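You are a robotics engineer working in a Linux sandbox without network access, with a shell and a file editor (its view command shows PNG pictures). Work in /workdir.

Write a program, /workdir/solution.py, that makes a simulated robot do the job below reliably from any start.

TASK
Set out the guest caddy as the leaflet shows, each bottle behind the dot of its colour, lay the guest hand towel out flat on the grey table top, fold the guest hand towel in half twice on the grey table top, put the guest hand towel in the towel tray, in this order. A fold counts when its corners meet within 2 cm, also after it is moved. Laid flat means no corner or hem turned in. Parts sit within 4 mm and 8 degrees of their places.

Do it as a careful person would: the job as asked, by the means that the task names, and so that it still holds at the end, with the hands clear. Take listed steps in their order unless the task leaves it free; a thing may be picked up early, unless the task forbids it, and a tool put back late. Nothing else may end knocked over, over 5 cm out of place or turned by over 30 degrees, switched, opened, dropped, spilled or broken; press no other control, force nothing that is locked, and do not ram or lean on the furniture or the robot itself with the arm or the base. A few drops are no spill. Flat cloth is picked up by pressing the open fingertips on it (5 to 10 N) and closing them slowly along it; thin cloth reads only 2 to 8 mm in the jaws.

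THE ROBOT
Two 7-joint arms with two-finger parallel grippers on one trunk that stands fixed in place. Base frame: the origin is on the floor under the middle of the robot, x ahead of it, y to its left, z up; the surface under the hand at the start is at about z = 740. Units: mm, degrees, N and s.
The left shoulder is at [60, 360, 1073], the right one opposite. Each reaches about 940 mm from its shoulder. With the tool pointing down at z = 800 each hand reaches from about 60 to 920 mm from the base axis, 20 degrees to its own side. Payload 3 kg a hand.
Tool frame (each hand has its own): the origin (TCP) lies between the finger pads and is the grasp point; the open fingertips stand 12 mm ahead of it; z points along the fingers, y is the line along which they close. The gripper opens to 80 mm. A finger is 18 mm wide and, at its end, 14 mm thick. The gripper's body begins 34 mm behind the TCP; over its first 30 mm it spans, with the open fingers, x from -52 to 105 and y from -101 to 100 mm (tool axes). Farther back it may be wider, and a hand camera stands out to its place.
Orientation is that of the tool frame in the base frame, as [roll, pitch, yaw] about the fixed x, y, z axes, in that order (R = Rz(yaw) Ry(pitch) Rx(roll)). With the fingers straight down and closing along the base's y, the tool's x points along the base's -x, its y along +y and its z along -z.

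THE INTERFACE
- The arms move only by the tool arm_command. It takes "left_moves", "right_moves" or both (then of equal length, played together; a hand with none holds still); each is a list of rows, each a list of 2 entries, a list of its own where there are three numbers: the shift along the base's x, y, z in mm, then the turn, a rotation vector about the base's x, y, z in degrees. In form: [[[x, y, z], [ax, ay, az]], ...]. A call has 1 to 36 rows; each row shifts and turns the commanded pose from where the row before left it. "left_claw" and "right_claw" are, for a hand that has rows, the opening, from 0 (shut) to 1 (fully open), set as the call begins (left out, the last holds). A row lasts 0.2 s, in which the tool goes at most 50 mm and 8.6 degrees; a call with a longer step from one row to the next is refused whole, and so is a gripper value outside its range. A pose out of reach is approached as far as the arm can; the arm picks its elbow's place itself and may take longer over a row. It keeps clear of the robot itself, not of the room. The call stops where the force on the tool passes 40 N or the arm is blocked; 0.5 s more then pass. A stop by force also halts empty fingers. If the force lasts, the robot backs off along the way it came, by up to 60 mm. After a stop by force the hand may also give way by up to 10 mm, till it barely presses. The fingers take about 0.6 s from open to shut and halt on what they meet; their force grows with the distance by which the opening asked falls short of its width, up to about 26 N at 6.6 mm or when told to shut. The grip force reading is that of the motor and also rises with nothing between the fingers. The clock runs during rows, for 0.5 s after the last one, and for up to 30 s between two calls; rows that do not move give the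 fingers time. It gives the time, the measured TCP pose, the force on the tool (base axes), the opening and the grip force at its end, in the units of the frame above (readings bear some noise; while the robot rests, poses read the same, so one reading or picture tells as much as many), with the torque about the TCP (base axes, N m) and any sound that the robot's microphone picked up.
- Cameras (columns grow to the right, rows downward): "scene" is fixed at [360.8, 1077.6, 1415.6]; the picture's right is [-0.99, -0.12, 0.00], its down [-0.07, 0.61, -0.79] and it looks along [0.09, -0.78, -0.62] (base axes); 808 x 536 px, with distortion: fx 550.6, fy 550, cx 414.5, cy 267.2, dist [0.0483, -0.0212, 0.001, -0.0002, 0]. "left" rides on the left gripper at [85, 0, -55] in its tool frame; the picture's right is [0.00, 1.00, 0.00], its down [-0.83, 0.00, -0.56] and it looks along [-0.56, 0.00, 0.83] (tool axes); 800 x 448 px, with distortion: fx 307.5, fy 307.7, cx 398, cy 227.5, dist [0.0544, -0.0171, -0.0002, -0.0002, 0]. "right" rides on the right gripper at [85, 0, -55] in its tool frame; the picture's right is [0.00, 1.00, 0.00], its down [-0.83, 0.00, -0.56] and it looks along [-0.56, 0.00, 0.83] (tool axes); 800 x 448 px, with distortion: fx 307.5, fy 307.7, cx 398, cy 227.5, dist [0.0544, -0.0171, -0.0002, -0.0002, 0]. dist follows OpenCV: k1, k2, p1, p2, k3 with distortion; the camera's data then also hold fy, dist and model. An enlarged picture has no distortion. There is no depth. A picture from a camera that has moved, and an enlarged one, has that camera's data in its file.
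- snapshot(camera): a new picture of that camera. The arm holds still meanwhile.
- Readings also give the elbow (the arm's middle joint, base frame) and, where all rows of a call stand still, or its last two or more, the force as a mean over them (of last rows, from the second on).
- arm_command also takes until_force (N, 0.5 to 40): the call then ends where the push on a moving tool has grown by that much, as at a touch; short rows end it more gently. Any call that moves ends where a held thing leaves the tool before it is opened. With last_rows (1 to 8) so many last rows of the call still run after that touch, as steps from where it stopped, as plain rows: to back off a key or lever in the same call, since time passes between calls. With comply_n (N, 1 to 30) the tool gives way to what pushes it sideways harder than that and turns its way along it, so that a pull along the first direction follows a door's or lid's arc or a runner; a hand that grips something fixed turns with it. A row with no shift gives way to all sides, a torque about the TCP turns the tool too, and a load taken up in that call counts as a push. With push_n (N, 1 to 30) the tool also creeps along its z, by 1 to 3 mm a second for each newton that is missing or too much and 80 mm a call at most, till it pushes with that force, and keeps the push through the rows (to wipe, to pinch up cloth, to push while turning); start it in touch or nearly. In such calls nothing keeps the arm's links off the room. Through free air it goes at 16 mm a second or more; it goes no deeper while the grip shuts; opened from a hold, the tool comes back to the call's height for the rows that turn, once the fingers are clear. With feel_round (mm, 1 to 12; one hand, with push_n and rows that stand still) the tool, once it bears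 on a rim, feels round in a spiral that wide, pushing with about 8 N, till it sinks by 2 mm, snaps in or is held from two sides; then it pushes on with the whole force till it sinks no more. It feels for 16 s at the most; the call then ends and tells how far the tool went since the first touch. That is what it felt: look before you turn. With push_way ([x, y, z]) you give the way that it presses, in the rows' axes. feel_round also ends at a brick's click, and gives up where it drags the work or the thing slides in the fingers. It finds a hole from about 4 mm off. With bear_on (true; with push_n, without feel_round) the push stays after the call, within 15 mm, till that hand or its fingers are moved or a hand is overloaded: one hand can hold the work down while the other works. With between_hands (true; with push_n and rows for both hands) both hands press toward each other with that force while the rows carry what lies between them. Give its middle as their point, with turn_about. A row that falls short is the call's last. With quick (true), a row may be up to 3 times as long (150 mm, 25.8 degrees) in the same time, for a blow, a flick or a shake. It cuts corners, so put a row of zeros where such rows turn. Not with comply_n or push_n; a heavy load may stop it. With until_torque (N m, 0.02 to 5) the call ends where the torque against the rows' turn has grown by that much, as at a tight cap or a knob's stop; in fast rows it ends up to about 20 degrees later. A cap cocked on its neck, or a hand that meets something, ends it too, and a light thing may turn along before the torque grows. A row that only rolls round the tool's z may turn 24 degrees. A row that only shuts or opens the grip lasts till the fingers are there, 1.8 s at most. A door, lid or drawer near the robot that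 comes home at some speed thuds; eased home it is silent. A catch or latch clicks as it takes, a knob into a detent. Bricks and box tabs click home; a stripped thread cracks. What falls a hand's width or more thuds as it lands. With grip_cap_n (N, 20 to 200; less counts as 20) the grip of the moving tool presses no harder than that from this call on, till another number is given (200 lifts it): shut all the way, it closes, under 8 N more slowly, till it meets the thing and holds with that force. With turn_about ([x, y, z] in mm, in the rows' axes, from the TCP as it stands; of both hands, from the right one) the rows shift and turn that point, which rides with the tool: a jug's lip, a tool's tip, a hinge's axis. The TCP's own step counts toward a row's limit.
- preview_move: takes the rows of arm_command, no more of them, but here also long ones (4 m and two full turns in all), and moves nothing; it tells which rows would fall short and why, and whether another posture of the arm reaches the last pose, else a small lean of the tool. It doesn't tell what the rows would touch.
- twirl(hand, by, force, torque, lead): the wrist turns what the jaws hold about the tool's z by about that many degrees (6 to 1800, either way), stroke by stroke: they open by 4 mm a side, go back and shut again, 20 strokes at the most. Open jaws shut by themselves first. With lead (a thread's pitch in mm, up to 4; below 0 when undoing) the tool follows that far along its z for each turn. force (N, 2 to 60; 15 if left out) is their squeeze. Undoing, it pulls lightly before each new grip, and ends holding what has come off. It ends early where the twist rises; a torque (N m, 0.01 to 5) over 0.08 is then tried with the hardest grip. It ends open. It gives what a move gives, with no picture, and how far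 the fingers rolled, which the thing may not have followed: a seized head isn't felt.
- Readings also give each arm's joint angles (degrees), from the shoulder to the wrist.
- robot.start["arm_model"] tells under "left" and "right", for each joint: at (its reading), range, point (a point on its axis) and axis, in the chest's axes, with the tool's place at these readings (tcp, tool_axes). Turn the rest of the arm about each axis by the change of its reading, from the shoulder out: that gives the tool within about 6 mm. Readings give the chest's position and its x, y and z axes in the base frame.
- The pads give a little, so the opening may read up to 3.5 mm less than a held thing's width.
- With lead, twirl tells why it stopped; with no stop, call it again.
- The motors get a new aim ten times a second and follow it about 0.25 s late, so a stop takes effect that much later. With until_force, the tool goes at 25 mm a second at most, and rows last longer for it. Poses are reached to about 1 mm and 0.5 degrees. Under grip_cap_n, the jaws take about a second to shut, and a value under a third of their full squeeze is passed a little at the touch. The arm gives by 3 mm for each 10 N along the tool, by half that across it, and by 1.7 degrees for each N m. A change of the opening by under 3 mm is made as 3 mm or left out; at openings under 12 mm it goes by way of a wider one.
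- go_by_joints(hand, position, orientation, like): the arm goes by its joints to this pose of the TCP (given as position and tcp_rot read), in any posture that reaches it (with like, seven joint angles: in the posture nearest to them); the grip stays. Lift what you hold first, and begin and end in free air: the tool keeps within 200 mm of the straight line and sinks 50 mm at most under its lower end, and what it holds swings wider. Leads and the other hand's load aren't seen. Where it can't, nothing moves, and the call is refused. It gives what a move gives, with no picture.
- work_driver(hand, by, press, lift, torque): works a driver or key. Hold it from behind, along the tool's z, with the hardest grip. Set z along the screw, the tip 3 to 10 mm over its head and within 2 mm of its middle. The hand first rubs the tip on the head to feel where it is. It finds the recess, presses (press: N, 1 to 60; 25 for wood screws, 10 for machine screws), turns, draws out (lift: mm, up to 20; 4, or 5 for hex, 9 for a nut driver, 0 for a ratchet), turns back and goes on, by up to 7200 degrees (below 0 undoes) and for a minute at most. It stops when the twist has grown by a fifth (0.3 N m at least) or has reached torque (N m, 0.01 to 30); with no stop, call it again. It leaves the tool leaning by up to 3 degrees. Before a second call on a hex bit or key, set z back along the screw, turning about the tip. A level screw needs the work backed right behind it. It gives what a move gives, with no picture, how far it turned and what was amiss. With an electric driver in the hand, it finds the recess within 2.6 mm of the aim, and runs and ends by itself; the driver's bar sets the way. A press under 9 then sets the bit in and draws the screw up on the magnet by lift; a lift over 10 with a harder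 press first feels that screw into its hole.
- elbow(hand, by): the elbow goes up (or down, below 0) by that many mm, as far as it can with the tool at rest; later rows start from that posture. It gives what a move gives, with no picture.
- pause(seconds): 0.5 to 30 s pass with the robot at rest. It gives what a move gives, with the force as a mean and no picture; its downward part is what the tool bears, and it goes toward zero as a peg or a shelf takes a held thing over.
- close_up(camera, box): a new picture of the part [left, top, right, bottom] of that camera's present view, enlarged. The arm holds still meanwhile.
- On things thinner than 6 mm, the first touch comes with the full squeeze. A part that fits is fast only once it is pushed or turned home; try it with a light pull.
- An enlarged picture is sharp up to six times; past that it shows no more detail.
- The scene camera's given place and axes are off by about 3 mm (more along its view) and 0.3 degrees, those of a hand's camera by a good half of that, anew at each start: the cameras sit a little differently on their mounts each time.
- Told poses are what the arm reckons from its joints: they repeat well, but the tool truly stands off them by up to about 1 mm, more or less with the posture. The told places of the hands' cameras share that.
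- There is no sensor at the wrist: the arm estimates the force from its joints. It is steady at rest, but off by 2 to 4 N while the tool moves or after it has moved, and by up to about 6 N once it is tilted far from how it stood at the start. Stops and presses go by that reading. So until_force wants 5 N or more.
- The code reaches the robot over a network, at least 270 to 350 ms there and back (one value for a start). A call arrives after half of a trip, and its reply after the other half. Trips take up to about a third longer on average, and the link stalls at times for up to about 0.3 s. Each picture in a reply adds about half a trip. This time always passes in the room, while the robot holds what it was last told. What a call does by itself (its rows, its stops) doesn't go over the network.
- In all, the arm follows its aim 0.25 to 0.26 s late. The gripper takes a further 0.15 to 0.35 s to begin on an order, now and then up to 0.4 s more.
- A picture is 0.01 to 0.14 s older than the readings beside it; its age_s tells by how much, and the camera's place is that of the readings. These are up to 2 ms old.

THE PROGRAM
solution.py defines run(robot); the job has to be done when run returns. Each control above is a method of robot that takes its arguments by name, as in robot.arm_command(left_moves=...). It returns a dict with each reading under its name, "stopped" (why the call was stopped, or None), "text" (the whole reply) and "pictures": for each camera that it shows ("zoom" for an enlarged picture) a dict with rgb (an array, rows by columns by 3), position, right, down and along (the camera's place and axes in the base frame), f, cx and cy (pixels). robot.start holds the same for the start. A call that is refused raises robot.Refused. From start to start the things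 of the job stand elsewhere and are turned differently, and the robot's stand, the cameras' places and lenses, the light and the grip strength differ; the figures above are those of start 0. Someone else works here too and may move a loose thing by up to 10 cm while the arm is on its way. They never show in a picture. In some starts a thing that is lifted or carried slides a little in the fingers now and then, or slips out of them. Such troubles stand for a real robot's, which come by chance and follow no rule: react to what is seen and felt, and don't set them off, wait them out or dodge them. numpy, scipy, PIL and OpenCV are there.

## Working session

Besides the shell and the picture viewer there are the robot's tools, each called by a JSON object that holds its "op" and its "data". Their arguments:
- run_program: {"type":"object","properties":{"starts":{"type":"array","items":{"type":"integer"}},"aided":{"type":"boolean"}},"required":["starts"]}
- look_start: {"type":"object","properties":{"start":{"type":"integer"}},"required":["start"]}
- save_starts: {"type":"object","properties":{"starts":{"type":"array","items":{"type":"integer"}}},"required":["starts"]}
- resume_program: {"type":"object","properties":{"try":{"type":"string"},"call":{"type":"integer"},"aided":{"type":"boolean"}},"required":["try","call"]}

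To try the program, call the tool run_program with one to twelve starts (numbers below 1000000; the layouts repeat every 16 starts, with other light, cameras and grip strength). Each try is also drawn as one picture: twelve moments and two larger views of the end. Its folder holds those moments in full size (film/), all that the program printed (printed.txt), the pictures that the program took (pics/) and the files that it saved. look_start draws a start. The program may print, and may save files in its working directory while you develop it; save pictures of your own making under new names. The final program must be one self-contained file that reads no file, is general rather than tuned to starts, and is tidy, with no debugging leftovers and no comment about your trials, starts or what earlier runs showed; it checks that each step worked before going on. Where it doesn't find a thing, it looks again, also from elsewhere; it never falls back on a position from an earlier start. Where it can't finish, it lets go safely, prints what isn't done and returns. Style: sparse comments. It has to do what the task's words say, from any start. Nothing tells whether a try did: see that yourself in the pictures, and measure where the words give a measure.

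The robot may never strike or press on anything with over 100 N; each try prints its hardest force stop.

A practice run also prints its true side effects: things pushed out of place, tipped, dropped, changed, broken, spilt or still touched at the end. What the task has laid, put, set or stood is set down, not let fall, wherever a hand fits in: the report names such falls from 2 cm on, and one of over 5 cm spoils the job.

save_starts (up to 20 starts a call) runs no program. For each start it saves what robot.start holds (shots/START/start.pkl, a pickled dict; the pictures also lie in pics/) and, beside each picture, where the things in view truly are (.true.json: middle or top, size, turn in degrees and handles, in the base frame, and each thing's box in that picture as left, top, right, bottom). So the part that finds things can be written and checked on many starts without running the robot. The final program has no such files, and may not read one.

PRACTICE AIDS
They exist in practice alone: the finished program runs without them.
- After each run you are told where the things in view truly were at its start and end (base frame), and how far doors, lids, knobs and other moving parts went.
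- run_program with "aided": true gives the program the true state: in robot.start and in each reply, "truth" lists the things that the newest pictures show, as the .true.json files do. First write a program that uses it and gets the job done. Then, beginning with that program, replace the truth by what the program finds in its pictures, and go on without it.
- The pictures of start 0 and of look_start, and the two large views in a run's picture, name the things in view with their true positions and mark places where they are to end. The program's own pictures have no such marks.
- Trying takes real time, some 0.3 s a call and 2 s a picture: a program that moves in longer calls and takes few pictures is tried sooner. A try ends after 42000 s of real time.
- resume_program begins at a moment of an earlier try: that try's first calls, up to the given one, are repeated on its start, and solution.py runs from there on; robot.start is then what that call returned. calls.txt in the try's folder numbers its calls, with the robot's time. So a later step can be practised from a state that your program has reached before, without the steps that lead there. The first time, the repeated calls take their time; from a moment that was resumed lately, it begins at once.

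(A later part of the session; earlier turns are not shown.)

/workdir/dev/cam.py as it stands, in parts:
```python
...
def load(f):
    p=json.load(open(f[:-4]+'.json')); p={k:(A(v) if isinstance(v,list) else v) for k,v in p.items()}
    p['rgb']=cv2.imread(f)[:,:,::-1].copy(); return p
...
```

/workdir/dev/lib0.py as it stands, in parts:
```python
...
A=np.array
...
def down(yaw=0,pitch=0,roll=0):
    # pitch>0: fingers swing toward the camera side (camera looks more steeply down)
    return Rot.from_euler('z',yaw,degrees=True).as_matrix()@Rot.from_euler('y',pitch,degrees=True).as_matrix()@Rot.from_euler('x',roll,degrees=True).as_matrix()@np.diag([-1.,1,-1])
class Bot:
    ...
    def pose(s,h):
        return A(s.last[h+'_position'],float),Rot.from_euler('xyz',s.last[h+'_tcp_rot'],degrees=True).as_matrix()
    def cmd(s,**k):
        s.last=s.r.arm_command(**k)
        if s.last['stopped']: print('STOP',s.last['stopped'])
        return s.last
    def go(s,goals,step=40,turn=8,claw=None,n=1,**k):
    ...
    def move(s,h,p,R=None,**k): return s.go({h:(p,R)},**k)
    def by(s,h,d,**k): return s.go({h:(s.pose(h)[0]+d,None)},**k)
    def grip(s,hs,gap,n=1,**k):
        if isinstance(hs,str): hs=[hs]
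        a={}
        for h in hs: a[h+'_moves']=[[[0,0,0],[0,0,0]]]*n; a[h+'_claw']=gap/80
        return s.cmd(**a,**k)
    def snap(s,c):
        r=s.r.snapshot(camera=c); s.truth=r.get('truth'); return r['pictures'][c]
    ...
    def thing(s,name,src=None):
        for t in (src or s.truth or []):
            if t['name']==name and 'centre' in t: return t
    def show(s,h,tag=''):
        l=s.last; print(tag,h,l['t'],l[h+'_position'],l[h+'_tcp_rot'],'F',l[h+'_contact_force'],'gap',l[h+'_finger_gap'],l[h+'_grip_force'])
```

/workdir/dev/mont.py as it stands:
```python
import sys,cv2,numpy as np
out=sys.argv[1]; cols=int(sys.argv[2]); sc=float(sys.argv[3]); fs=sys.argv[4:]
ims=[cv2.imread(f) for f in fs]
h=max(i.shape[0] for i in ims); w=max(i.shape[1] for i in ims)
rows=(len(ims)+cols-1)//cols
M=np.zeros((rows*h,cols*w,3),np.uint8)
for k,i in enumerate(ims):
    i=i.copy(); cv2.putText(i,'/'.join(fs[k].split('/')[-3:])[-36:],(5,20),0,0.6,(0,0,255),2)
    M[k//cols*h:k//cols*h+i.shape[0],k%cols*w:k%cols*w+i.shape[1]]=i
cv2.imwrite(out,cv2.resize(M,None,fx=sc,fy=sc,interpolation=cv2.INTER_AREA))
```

View /workdir/dev/a.png

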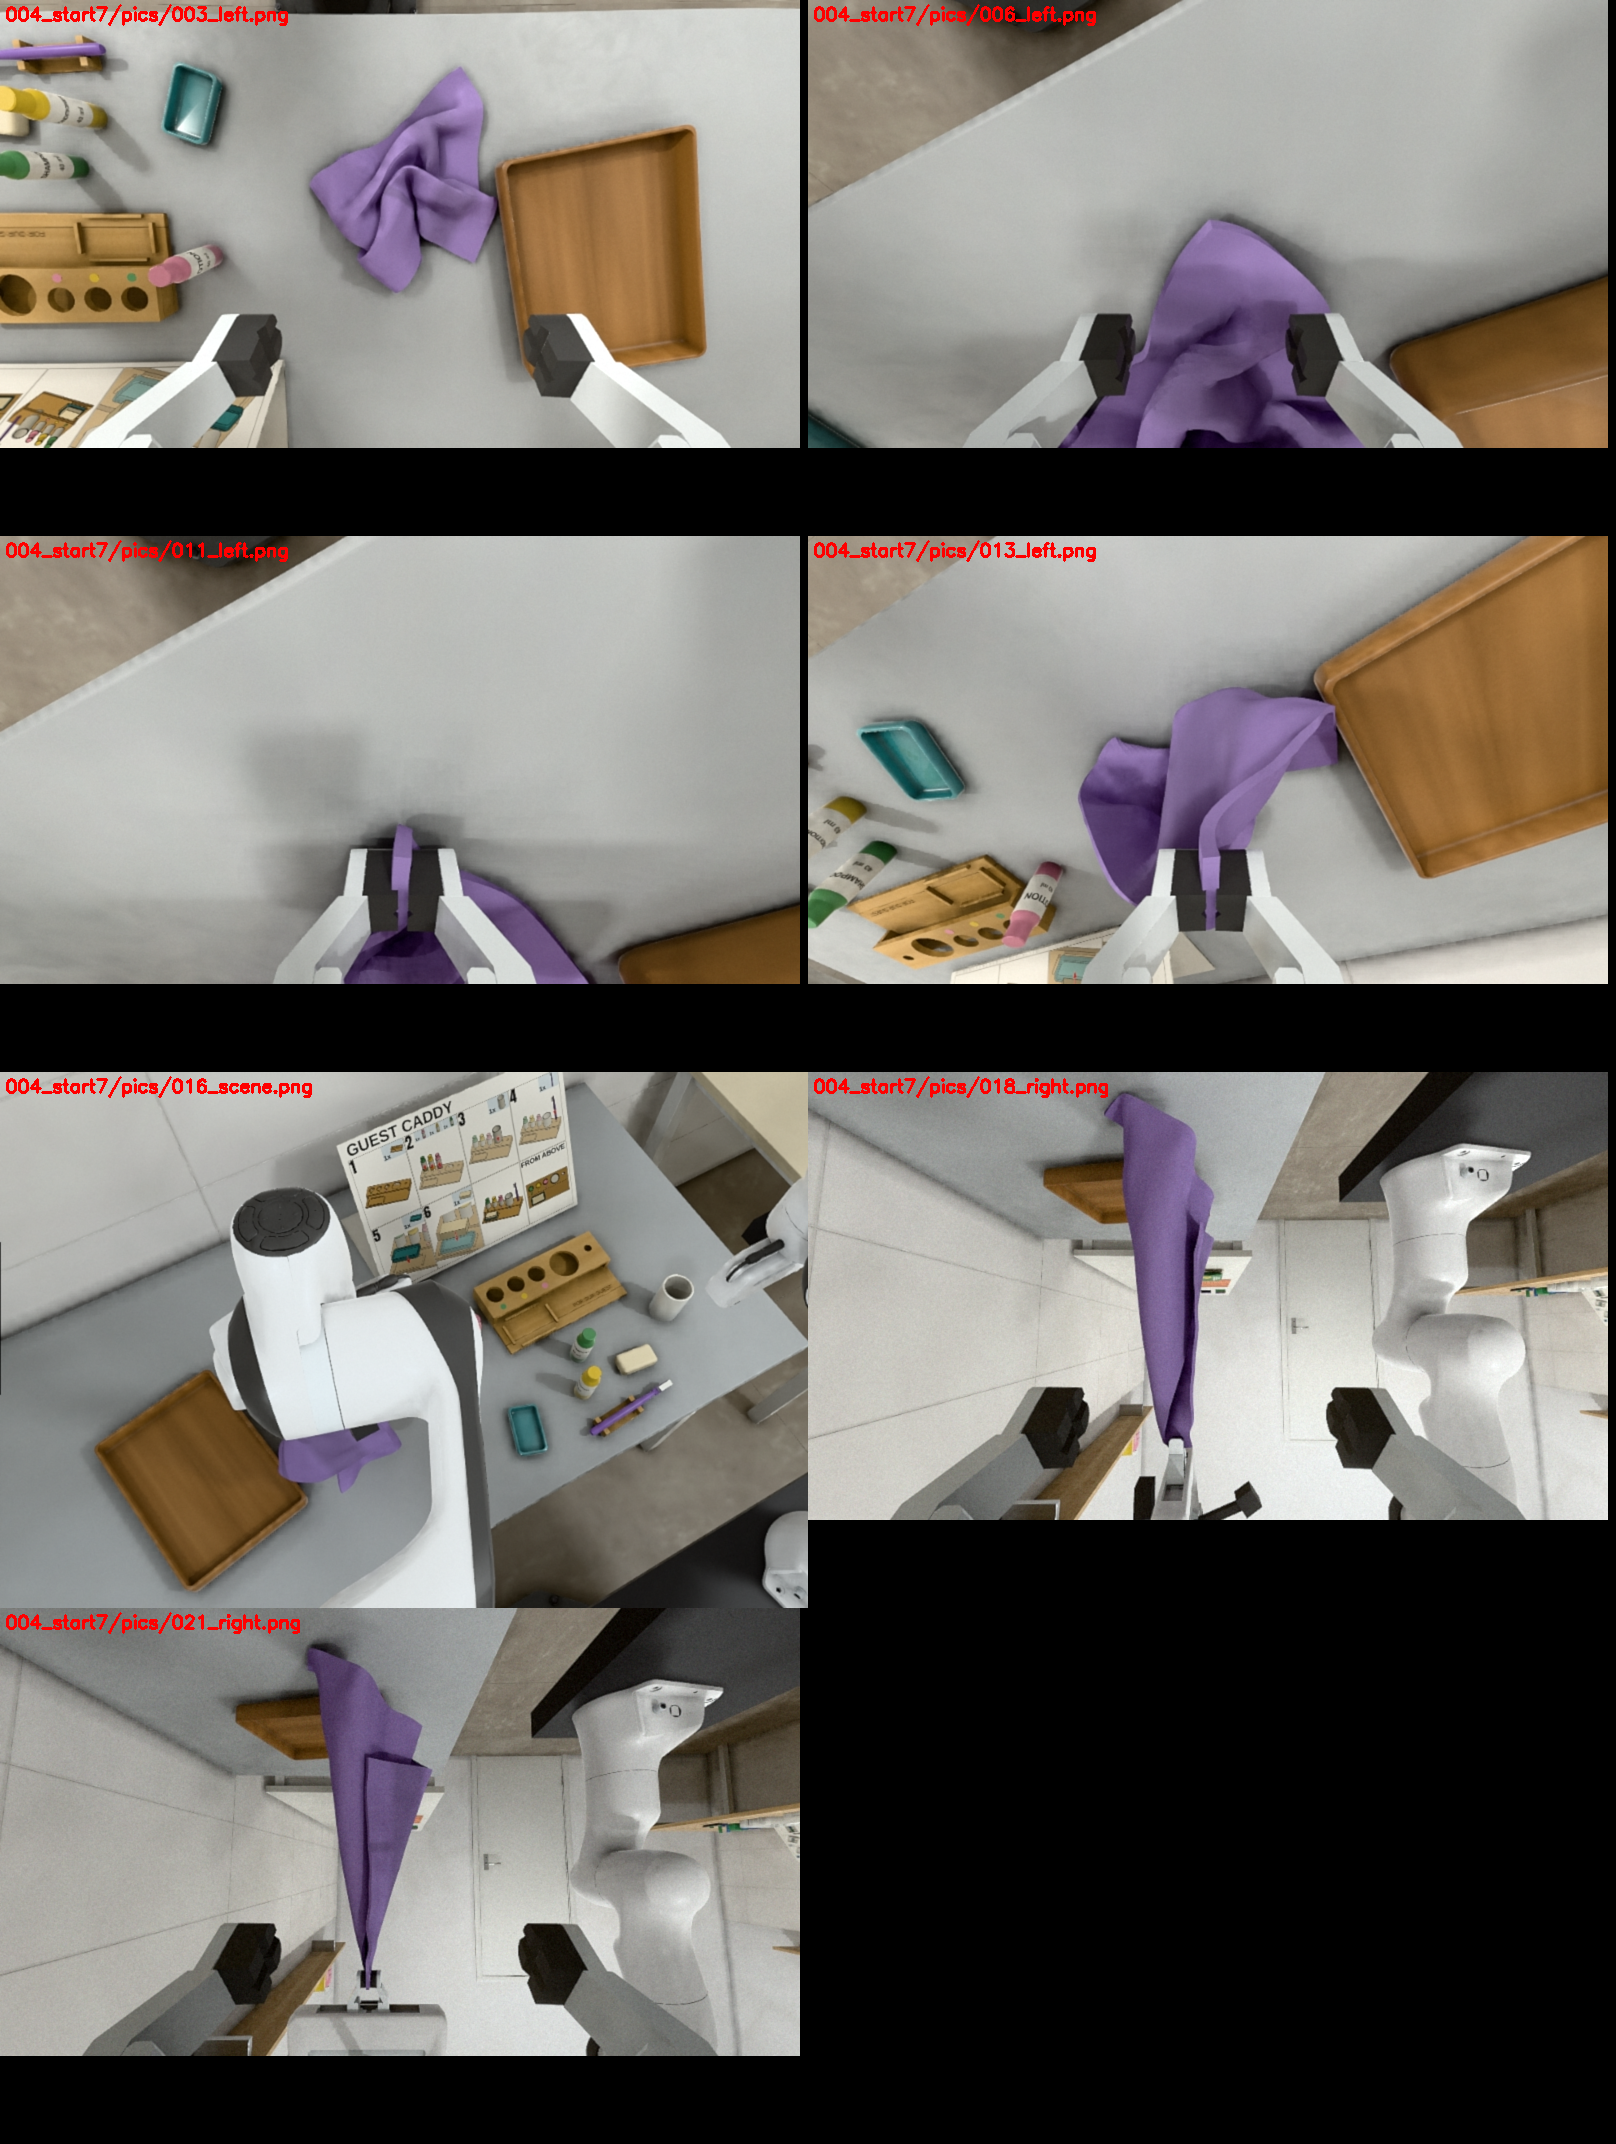

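```bash
cd /workdir; which gcc g++ cc clang; cat > dev/e3.py <<'E'
def run(robot):
    t0=time.time()
    b=Bot(robot)
    Z=[[0,0,0],[0,0,0]]
    def tw(tag):
        t=b.thing('guest hand towel'); print(tag,round(time.time()-t0),b.last['t'],t and {k:t[k] for k in('own_corners','lies_open','top_z')}); return t
    tab=[t for t in robot.start['truth'] if t['name']=='grey table top'][0]['top']
    t=b.thing('guest hand towel',robot.start['truth'])
    m=A(t['centre']); C=A(t['own_corners'])
    def pinch(h,c,d,flip=0):
        yaw=math.degrees(math.atan2(d[1],d[0]))+flip
        p=A([*(c[:2]+d*20),790])
        b.move(h,[p[0],p[1],900],down(yaw),claw=40); b.move(h,[p[0],p[1],760],None)
        b.cmd(**{h+'_moves':[Z]*3},push_n=6); b.show(h,'touch')
        b.cmd(**{h+'_moves':[Z]*5,h+'_claw':0},push_n=6); b.show(h,'shut')
    u=lambda v:v[:2]/np.linalg.norm(v[:2])
    b.move('left',[500,450,1050],down())
    pinch('right',C[3],u(m-C[3]))
    b.by('right',[0,0,60])
    b.move('right',[C[3][0]+60,C[2][1]-270,900],down(60))
    b.move('left',[C[2][0],C[2][1],950],down(-60)); b.snap('left'); t=tw('look')
    C=A(t['own_corners'])
    pinch('left',C[2],u(m-C[2]))
    b.by('left',[0,0,80])
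    y=tab[1]+20; x=tab[0]-340+400
    b.go({'left':([x-80,y+110,1000],down(-90)),'right':([x-80,y-110,1000],down(90))})
    b.go({'left':([x,y+115,1190],down(-90)),'right':([x,y-115,1190],down(90))}); b.snap('left'); tw('up')
    for k in range(6):
        b.cmd(left_moves=[[[0,4,0],[0,0,0]],Z,Z],right_moves=[[[0,-4,0],[0,0,0]],Z,Z]); b.show('left'); b.show('right')
        if b.last['right_contact_force'][1]-b.last['left_contact_force'][1]>12: break
    b.snap('left'); tw('taut'); b.snap('scene')
    w=(b.pose('left')[0][1]-b.pose('right')[0][1])/2-3
    b.go({'left':([x-60,y+w,1090],down(-80)),'right':([x-60,y-w,1090],down(80))},step=25)
    b.go({'left':([x-370,y+w,775],down(-45)),'right':([x-370,y-w,775],down(45))},step=30); b.snap('left'); tw('down')
    b.go({'left':([x-385,y+w,760],None),'right':([x-385,y-w,760],None)})
    b.grip(['left','right'],40,3)
    b.go({'left':([x-385,y+w,850],None),'right':([x-385,y-w,850],None)})
    b.go({'left':([x-150,y,1080],down(0,20)),'right':([x-300,y-450,1000],down())},claw=80); b.snap('left'); tw('end')
E
cat dev/lib0.py dev/e3.py > solution.py
```

```text
which: no gcc in (/usr/local/sbin:/usr/local/bin:/usr/sbin:/usr/bin:/sbin:/bin)
which: no g++ in (/usr/local/sbin:/usr/local/bin:/usr/sbin:/usr/bin:/sbin:/bin)
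which: no cc in (/usr/local/sbin:/usr/local/bin:/usr/sbin:/usr/bin:/sbin:/bin)
which: no clang in (/usr/local/sbin:/usr/local/bin:/usr/sbin:/usr/bin:/sbin:/bin)
```

{"op": "run_program", "data": {"starts": [0,3], "aided": true}}

```text
start 0: the program ran to its end; ended at 67 s after 33 calls; force stops 0; side effects: none; picture: runs/005_start0/film.png
truly, at the start (base frame, mm): guest shampoo bottle middle [392.0, -57.0, 786.0], turned -105.0 degrees; guest conditioner bottle middle [401.0, -124.0, 786.0], turned -81.0 degrees; guest lotion bottle middle [530.0, 4.0, 786.0], turned 49.0 degrees; guest beaker middle [419.0, -332.0, 783.0], turned 76.0 degrees; guest soap dish middle [416.0, -207.0, 748.0], turned -90.0 degrees; guest soap middle [389.0, 15.0, 751.0], turned -128.0 degrees; guest toothbrush middle [327.0, -206.0, 761.0], turned -6.0 degrees; guest hand towel middle [465.0, 258.0, 761.0], its own corners [[486.0, 194.0, 743.0], [562.0, 260.0, 743.0], [552.0, 345.0, 743.0], [307.0, 329.0, 744.0]], 29% lying open; grey table top top [638.0, 200.0, 740.0], turned -90.0 degrees; towel tray top [495.0, 592.0, 746.0], turned -86.0 degrees; toothbrush rest middle [331.0, -182.0, 749.0], turned -96.0 degrees; guest caddy middle [592.0, -160.0, 757.0], turned -90.0 degrees; towel tray middle [495.0, 592.0, 757.0], turned -86.0 degrees
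truly, at the end (base frame, mm): guest shampoo bottle middle [392.0, -57.0, 786.0], turned -105.0 degrees; guest conditioner bottle middle [401.0, -124.0, 786.0], turned -81.0 degrees; guest lotion bottle middle [530.0, 4.0, 786.0], turned 49.0 degrees; guest beaker middle [419.0, -332.0, 783.0], turned 76.0 degrees; guest soap dish middle [416.0, -207.0, 748.0], turned -90.0 degrees; guest soap middle [389.0, 15.0, 751.0], turned -128.0 degrees; guest toothbrush middle [327.0, -206.0, 761.0], turned -6.0 degrees; guest hand towel middle [515.0, 101.0, 759.0], its own corners [[627.0, 113.0, 743.0], [514.0, 194.0, 743.0], [561.0, 7.0, 800.0], [299.0, 76.0, 753.0]], 30% lying open; grey table top top [638.0, 200.0, 740.0], turned -90.0 degrees; towel tray top [495.0, 592.0, 746.0], turned -86.0 degrees; toothbrush rest middle [331.0, -182.0, 749.0], turned -96.0 degrees; guest caddy middle [592.0, -160.0, 757.0], turned -90.0 degrees
touch right 8.8 [325.7, 321.5, 755.6] [179.6, 0.1, 155.9] F [-0.5, -0.4, 5.8] gap 40.1 0.6
shut right 15.5 [325.6, 321.6, 756.1] [179.6, -0.1, 156.0] F [-1.4, -0.8, 5.9] gap 4.4 5.4
look 129 23.7 {'own_corners': [[500.0, 184.0, 743.0], [538.0, 276.0, 743.0], [282.0, 270.0, 743.0], [363.0, 70.0, 899.0]], 'lies_open': 0.37, 'top_z': 899.0}
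touch left 31.1 [302.4, 268.4, 852.5] [-179.7, -0.1, 176.4] F [-0.5, 0.7, 1.6] gap 39.9 0.0
shut left 32.9 [302.4, 268.8, 851.5] [-179.8, -0.1, 176.3] F [-1.2, -0.4, 1.0] gap 0.0 20.5
up 247 41.0 {'own_corners': [[623.0, 145.0, 743.0], [520.0, 191.0, 743.0], [734.0, 24.0, 837.0], [666.0, 98.0, 1114.0]], 'lies_open': 0.15, 'top_z': 1114.0}
 left 43.0 [671.1, 336.4, 1125.8] [179.8, 0.1, 90.1] F [0.1, -1.6, 0.6] gap 0.0 20.1
 right 43.0 [666.1, 101.0, 1115.2] [-179.9, 0.2, -90.3] F [0.1, 0.9, -1.0] gap 2.1 26.0
 left 44.5 [671.2, 340.5, 1125.9] [179.8, 0.1, 90.1] F [-1.9, -1.6, 0.0] gap 0.0 19.6
 right 44.5 [665.7, 96.8, 1115.8] [180.0, 0.2, -90.3] F [-0.2, -0.6, -0.4] gap 2.1 25.7
 left 46.0 [671.6, 344.5, 1125.9] [179.8, 0.0, 90.1] F [-0.6, -1.1, 0.6] gap 0.0 20.1
 right 46.0 [665.4, 92.9, 1115.4] [180.0, 0.2, -90.3] F [-1.3, -0.4, 0.1] gap 2.1 25.7
 left 47.4 [671.2, 347.9, 1125.8] [179.8, 0.1, 90.1] F [-1.1, -2.1, 0.8] gap 0.0 20.9
 right 47.4 [665.9, 88.7, 1115.5] [180.0, 0.2, -90.3] F [-1.3, 0.0, -1.0] gap 2.1 25.9
 left 48.9 [671.5, 352.6, 1125.7] [179.8, 0.1, 90.1] F [1.3, -2.4, 0.3] gap 0.0 20.7
 right 48.9 [666.3, 85.3, 1115.2] [180.0, 0.2, -90.3] F [-0.5, -0.2, -0.7] gap 2.1 25.8
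 left 50.4 [671.2, 356.6, 1126.6] [179.8, 0.1, 90.1] F [-1.2, -2.2, -0.5] gap 0.0 21.1
 right 50.4 [665.9, 81.2, 1115.1] [180.0, 0.2, -90.3] F [-1.0, 0.0, -0.5] gap 2.1 26.4
taut 300 50.4 {'own_corners': [[626.0, 141.0, 743.0], [522.0, 191.0, 743.0], [736.0, 23.0, 833.0], [666.0, 75.0, 1114.0]], 'lies_open': 0.14, 'top_z': 1114.0}
down 349 56.8 {'own_corners': [[628.0, 120.0, 743.0], [516.0, 192.0, 743.0], [570.0, -13.0, 797.0], [323.0, 80.0, 774.0]], 'lies_open': 0.29, 'top_z': 799.0}
end 395 66.0 {'own_corners': [[627.0, 113.0, 743.0], [514.0, 194.0, 743.0], [561.0, 7.0, 800.0], [299.0, 76.0, 753.0]], 'lies_open': 0.3, 'top_z': 800.0}

start 3: the program ran to its end; ended at 59 s after 33 calls; force stops 0; side effects: none; picture: runs/005_start3/film.png
truly, at the start (base frame, mm): guest shampoo bottle middle [403.0, -168.0, 786.0], turned -92.0 degrees; guest conditioner bottle middle [491.0, -310.0, 786.0], turned -75.0 degrees; guest lotion bottle middle [489.0, -104.0, 786.0], turned 80.0 degrees; guest beaker middle [482.0, -374.0, 783.0], turned 179.0 degrees; guest soap dish middle [374.0, -439.0, 748.0], turned 0.0 degrees; guest soap middle [457.0, -239.0, 751.0], turned -39.0 degrees; guest toothbrush middle [331.0, -274.0, 761.0], turned -35.0 degrees; guest hand towel middle [467.0, 102.0, 761.0], its own corners [[466.0, 32.0, 743.0], [560.0, 66.0, 743.0], [583.0, 159.0, 743.0], [339.0, 221.0, 748.0]], 30% lying open; grey table top top [638.0, 100.0, 740.0], turned -90.0 degrees; towel tray top [488.0, 505.0, 746.0], turned -81.0 degrees; guest caddy middle [592.0, -260.0, 757.0], turned -90.0 degrees; caddy leaflet middle [802.0, -173.0, 873.0], turned -92.0 degrees; toothbrush rest middle [345.0, -255.0, 749.0], turned -125.0 degrees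; towel tray middle [488.0, 505.0, 757.0], turned -81.0 degrees
truly, at the end (base frame, mm): guest shampoo bottle middle [403.0, -168.0, 786.0], turned -92.0 degrees; guest conditioner bottle middle [491.0, -310.0, 786.0], turned -75.0 degrees; guest lotion bottle middle [489.0, -104.0, 786.0], turned 80.0 degrees; guest beaker middle [482.0, -374.0, 783.0], turned 179.0 degrees; guest soap middle [457.0, -239.0, 751.0], turned -39.0 degrees; guest toothbrush middle [331.0, -274.0, 761.0], turned -35.0 degrees; guest hand towel middle [521.0, 17.0, 755.0], its own corners [[690.0, 1.0, 743.0], [543.0, 4.0, 742.0], [577.0, -58.0, 764.0], [302.0, -35.0, 764.0]], 37% lying open; grey table top top [638.0, 100.0, 740.0], turned -90.0 degrees; towel tray top [488.0, 505.0, 746.0], turned -81.0 degrees; toothbrush rest middle [345.0, -255.0, 749.0], turned -125.0 degrees; towel tray middle [488.0, 505.0, 757.0], turned -81.0 degrees; guest caddy middle [592.0, -260.0, 757.0], turned -90.0 degrees
touch right 8.7 [353.7, 207.5, 756.7] [179.8, 0.0, 137.2] F [1.3, -1.2, 4.7] gap 39.9 0.1
shut right 10.9 [353.6, 207.7, 756.5] [179.7, -0.1, 137.1] F [1.3, 0.3, 5.6] gap 2.7 37.4
look 99 18.4 {'own_corners': [[503.0, 5.0, 743.0], [535.0, 99.0, 743.0], [285.0, 54.0, 743.0], [389.0, -127.0, 900.0]], 'lies_open': 0.33, 'top_z': 900.0}
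touch left 25.0 [305.4, 59.3, 755.5] [-179.9, -0.1, -165.3] F [0.2, 1.5, 4.5] gap 39.9 0.0
shut left 27.2 [305.2, 58.9, 755.5] [-179.8, -0.1, -165.4] F [-0.2, 2.4, 6.3] gap 0.0 28.9
up 205 34.8 {'own_corners': [[803.0, 56.0, 827.0], [578.0, 19.0, 743.0], [731.0, -44.0, 897.0], [696.0, -15.0, 1186.0]], 'lies_open': 0.17, 'top_z': 1186.0}
 left 36.8 [698.5, 239.1, 1190.5] [179.7, 0.0, 90.1] F [-0.7, -1.8, 0.3] gap 0.0 28.6
 right 36.8 [695.0, 0.6, 1185.7] [-179.9, -0.3, -90.0] F [0.4, 0.2, -1.6] gap 2.7 37.4
 left 38.3 [698.5, 243.0, 1191.0] [179.7, 0.0, 90.1] F [0.1, -1.9, 0.3] gap 0.0 28.5
 right 38.3 [694.8, -3.8, 1185.8] [-179.9, -0.3, -90.0] F [1.6, 1.5, -1.0] gap 2.7 37.2
 left 39.8 [698.4, 247.1, 1190.8] [179.7, 0.0, 90.1] F [0.4, -0.9, 1.2] gap 0.0 29.0
 right 39.8 [694.9, -7.8, 1185.3] [180.0, -0.3, -90.0] F [1.1, 1.2, -0.6] gap 2.7 37.3
 left 41.3 [698.6, 251.3, 1191.0] [179.7, 0.0, 90.1] F [-0.1, -0.2, 1.3] gap 0.0 29.0
 right 41.3 [695.0, -12.0, 1185.6] [-179.9, -0.3, -90.0] F [1.7, 2.1, -1.0] gap 2.7 37.0
 left 42.8 [698.3, 255.2, 1190.6] [179.7, 0.0, 90.1] F [0.2, -0.3, 1.4] gap 0.0 28.4
 right 42.8 [695.2, -15.6, 1185.3] [180.0, -0.3, -90.0] F [1.4, 2.6, -0.4] gap 2.7 37.3
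 left 44.3 [698.6, 259.2, 1190.7] [179.7, 0.0, 90.1] F [0.3, 0.0, 0.7] gap 0.0 28.7
 right 44.3 [695.7, -19.6, 1185.3] [180.0, -0.3, -90.0] F [1.2, 2.0, -0.6] gap 2.7 37.0
taut 257 44.3 {'own_corners': [[802.0, 56.0, 829.0], [578.0, 19.0, 743.0], [730.0, -44.0, 893.0], [696.0, -38.0, 1186.0]], 'lies_open': 0.16, 'top_z': 1186.0}
down 309 51.2 {'own_corners': [[707.0, 6.0, 743.0], [559.0, 8.0, 742.0], [592.0, -55.0, 764.0], [315.0, -30.0, 776.0]], 'lies_open': 0.36, 'top_z': 787.0}
end 343 58.2 {'own_corners': [[690.0, 1.0, 743.0], [543.0, 4.0, 742.0], [577.0, -58.0, 764.0], [302.0, -35.0, 764.0]], 'lies_open': 0.37, 'top_z': 787.0}
```

```bash
cd /workdir; ls runs; d=$(ls -d runs/* | tail -2| head -1); python3 dev/mont.py dev/a.png 2 0.8 $(ls $d/pics/*.png | tail -n +4 ); d=$(ls -d runs/* | tail -1); python3 dev/mont.py dev/b.png 2 0.8 $(ls $d/pics/*.png | tail -n +4 )
```

```text
002_start7
003_start7
004_start7
005_start0
005_start3
```

View /workdir/dev/a.png

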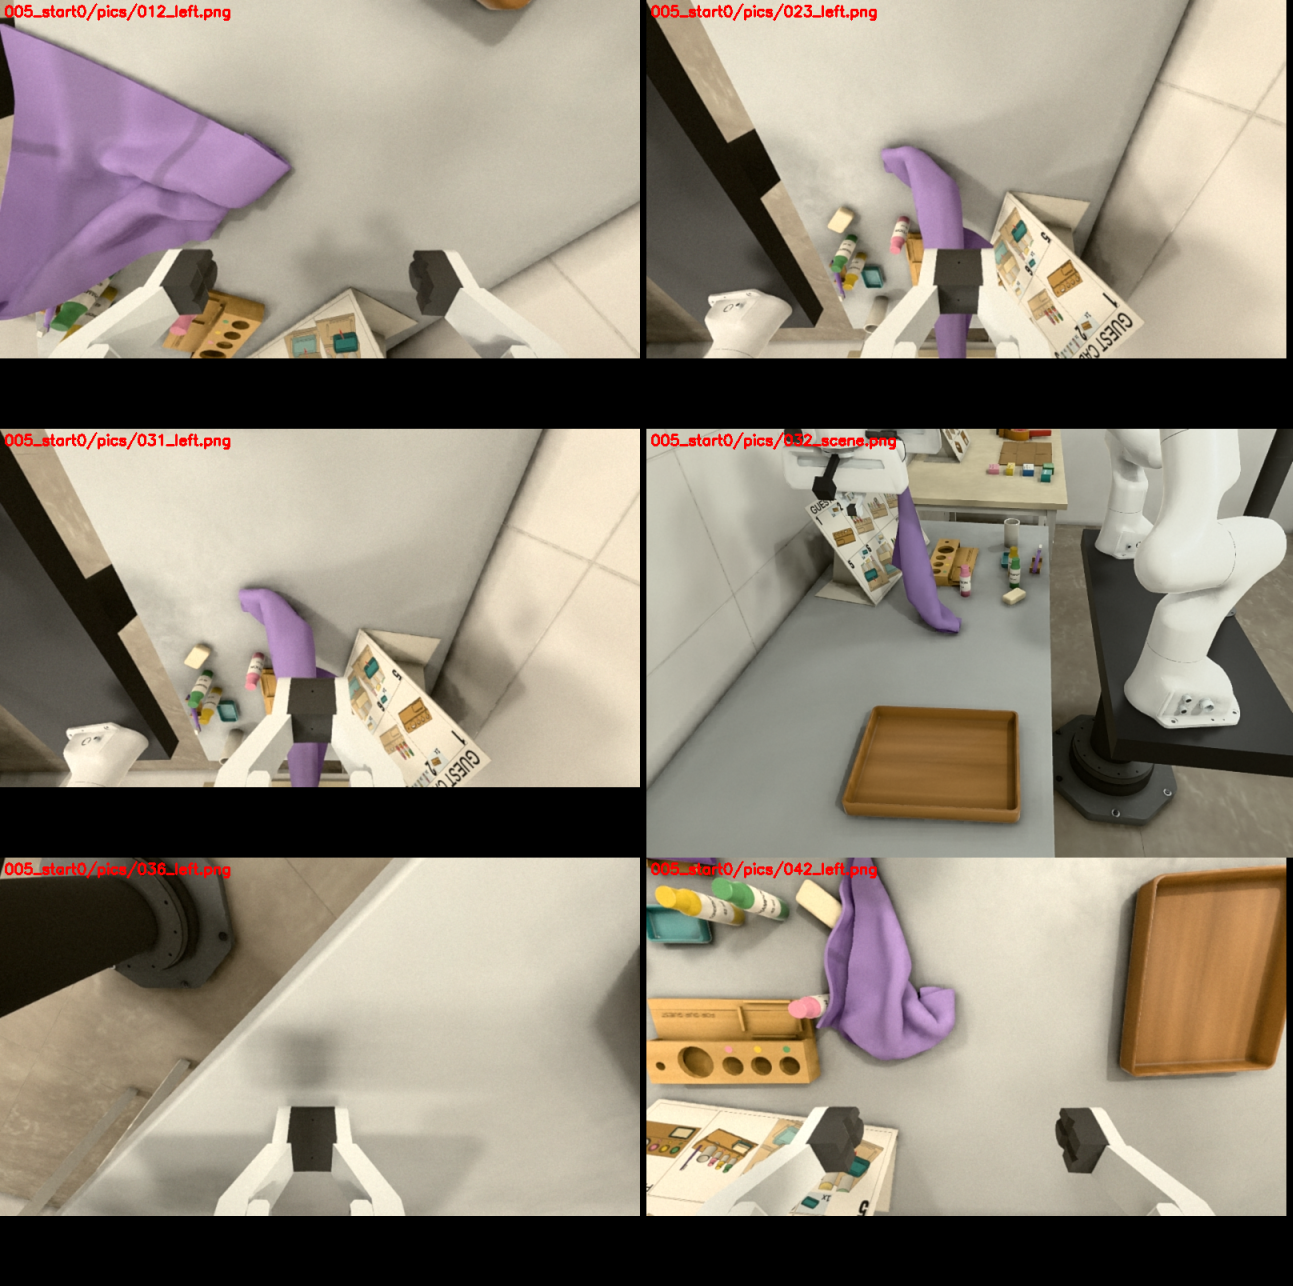

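View /workdir/runs/005_start0/film.png

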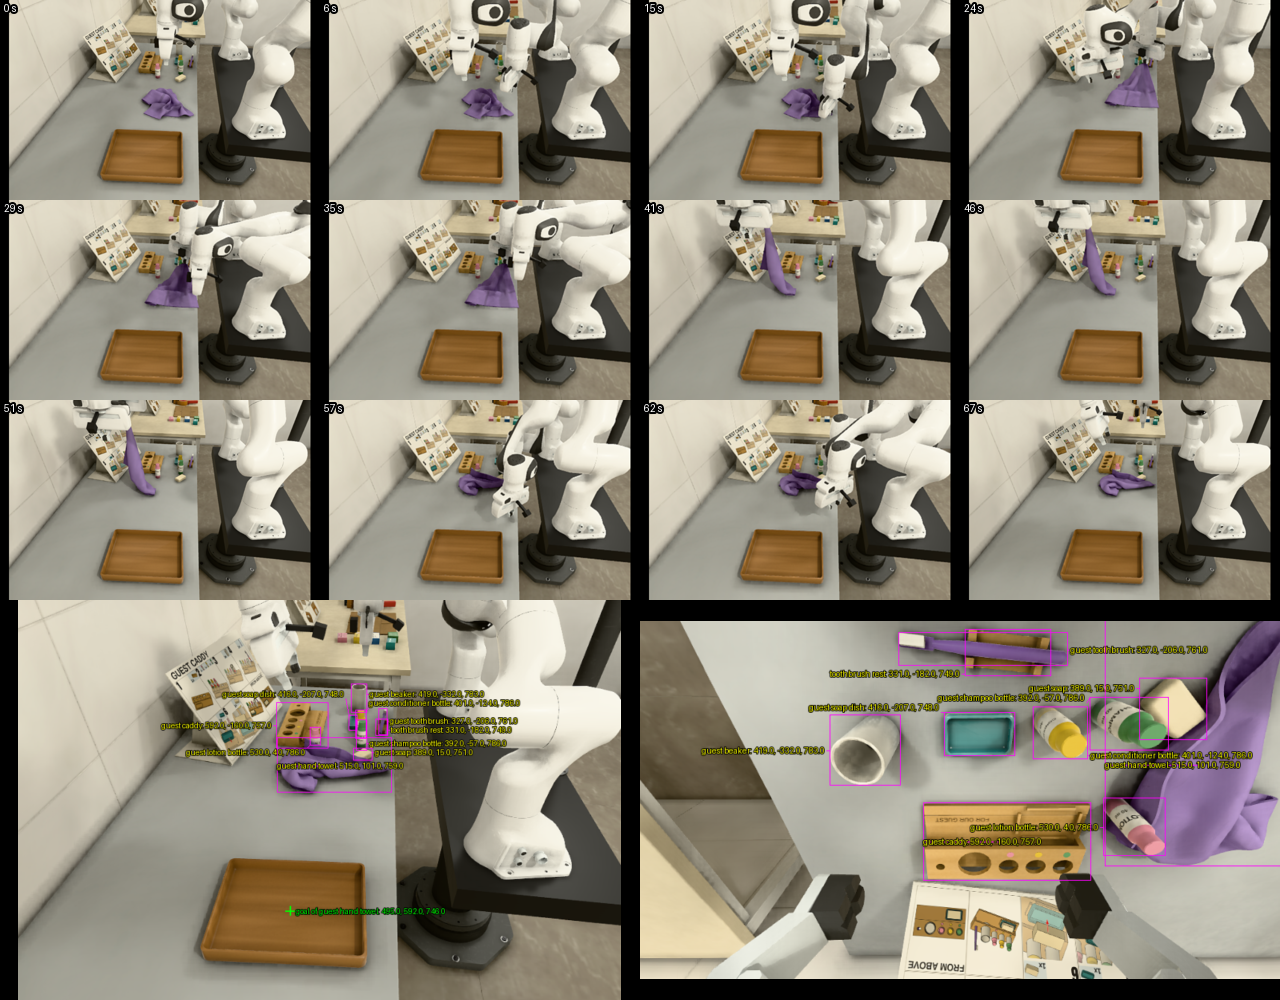

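View /workdir/runs/005_start3/film.png

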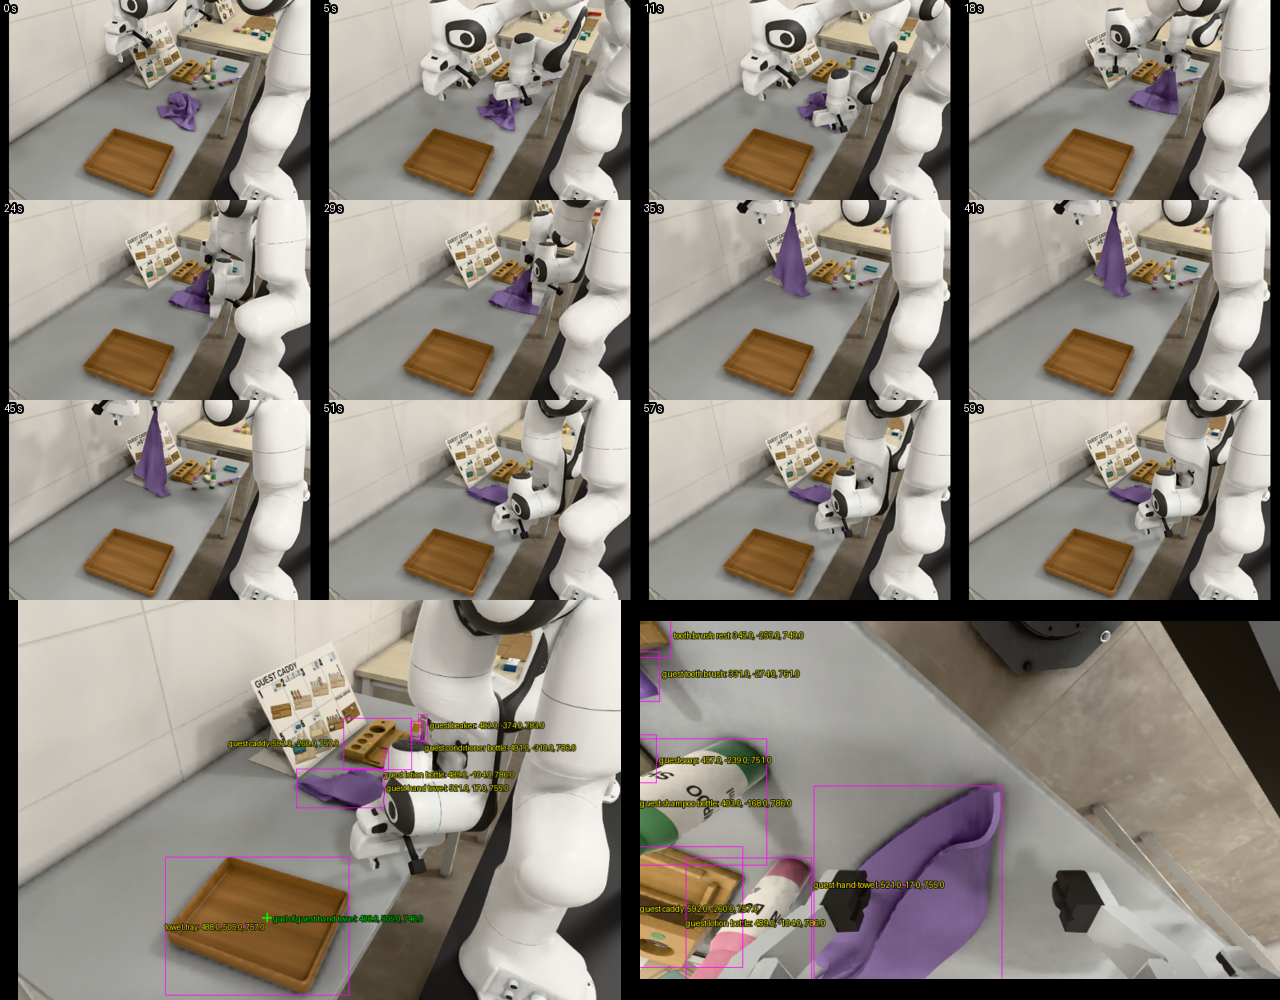

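```bash
cd /workdir; cat runs/005_start0/calls.txt | head -40; ls runs/005_start3/film
```

```text
1 2.5 s arm_command
2 5.6 s arm_command
3 7.3 s arm_command
4 8.8 s arm_command
5 15.5 s arm_command
6 17.2 s arm_command
7 20.5 s arm_command
8 23.7 s arm_command
9 24.1 s snapshot
10 27.9 s arm_command
11 29.3 s arm_command
12 31.1 s arm_command
13 32.9 s arm_command
14 34.6 s arm_command
15 38.0 s arm_command
16 41.0 s arm_command
17 41.3 s snapshot
18 43.0 s arm_command
19 44.5 s arm_command
20 46.0 s arm_command
21 47.4 s arm_command
22 48.9 s arm_command
23 50.4 s arm_command
24 50.7 s snapshot
25 51.2 s snapshot
26 52.8 s arm_command
27 56.8 s arm_command
28 57.1 s snapshot
29 58.4 s arm_command
30 60.3 s arm_command
31 62.4 s arm_command
32 66.0 s arm_command
33 66.4 s snapshot
00_0s.png
01_5s.png
02_11s.png
03_18s.png
04_24s.png
05_29s.png
06_35s.png
07_41s.png
08_45s.png
09_51s.png
10_57s.png
11_59s.png
```

```bash
cd /workdir; cat > dev/layouts.py <<'E'
import json,glob,numpy as np,cv2,pickle
def things(s):
    T={}
    for f in glob.glob(f'/workdir/shots/{s}/pics/*.true.json'):
        for t in json.load(open(f))['things']:
            if t['name']=='towel tray' and 'top' in t: continue
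            T[t['name']]=t
    tb=T['grey table top']['top']
    T.setdefault('guest caddy',dict(centre=[tb[0]-46,tb[1]-360,757],size=[250,134,34],yaw=-90))
    return T
def rect(c,sz,yaw):
    a=np.radians(yaw); u=np.array([np.cos(a),np.sin(a)]); v=np.array([-u[1],u[0]])
    return np.array([np.array(c[:2])+u*sz[0]/2*i+v*sz[1]/2*j for i,j in((1,1),(1,-1),(-1,-1),(-1,1))])
if __name__=='__main__':
    ims=[]
    for s in range(16):
        T=things(s); im=np.full((380,500,3),255,np.uint8)
        P=lambda p:np.int32(np.c_[250-np.array(p).reshape(-1,2)[:,1]/3.2,370-np.array(p).reshape(-1,2)[:,0]/3.2])
        for n,t in T.items():
            if 'towel' in n and 'hand' in n:
                cv2.polylines(im,[P(np.array(t['corners'])[:,:2])],True,(200,0,200))
                for k,c in enumerate(t['own_corners']): cv2.putText(im,str(k),tuple(map(int,P(c[:2])[0]+[-3,4])),0,0.4,(200,0,200))
                continue
            c=t.get('centre',t.get('top')); sz=t['size']; yaw=t['yaw']
            if n=='guest toothbrush': sz=[12,168]
            cv2.polylines(im,[P(rect(c,sz,yaw))],True,(0,0,0))
        for y in(360,-360):
            c=tuple(map(int,P([60,y])[0])); cv2.circle(im,c,3,(255,0,0),-1); cv2.circle(im,c,int(320/3.2),(255,150,150)); cv2.circle(im,c,int(820/3.2),(255,150,150))
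        cv2.putText(im,str(s),(5,20),0,0.7,(0,0,255),2); im[0]=im[:,0]=0; ims.append(im)
    cv2.imwrite('/workdir/dev/a.png',np.vstack([np.hstack(ims[i:i+4]) for i in range(0,16,4)]))
E
python3 dev/layouts.py
```

```text
(no output)
```

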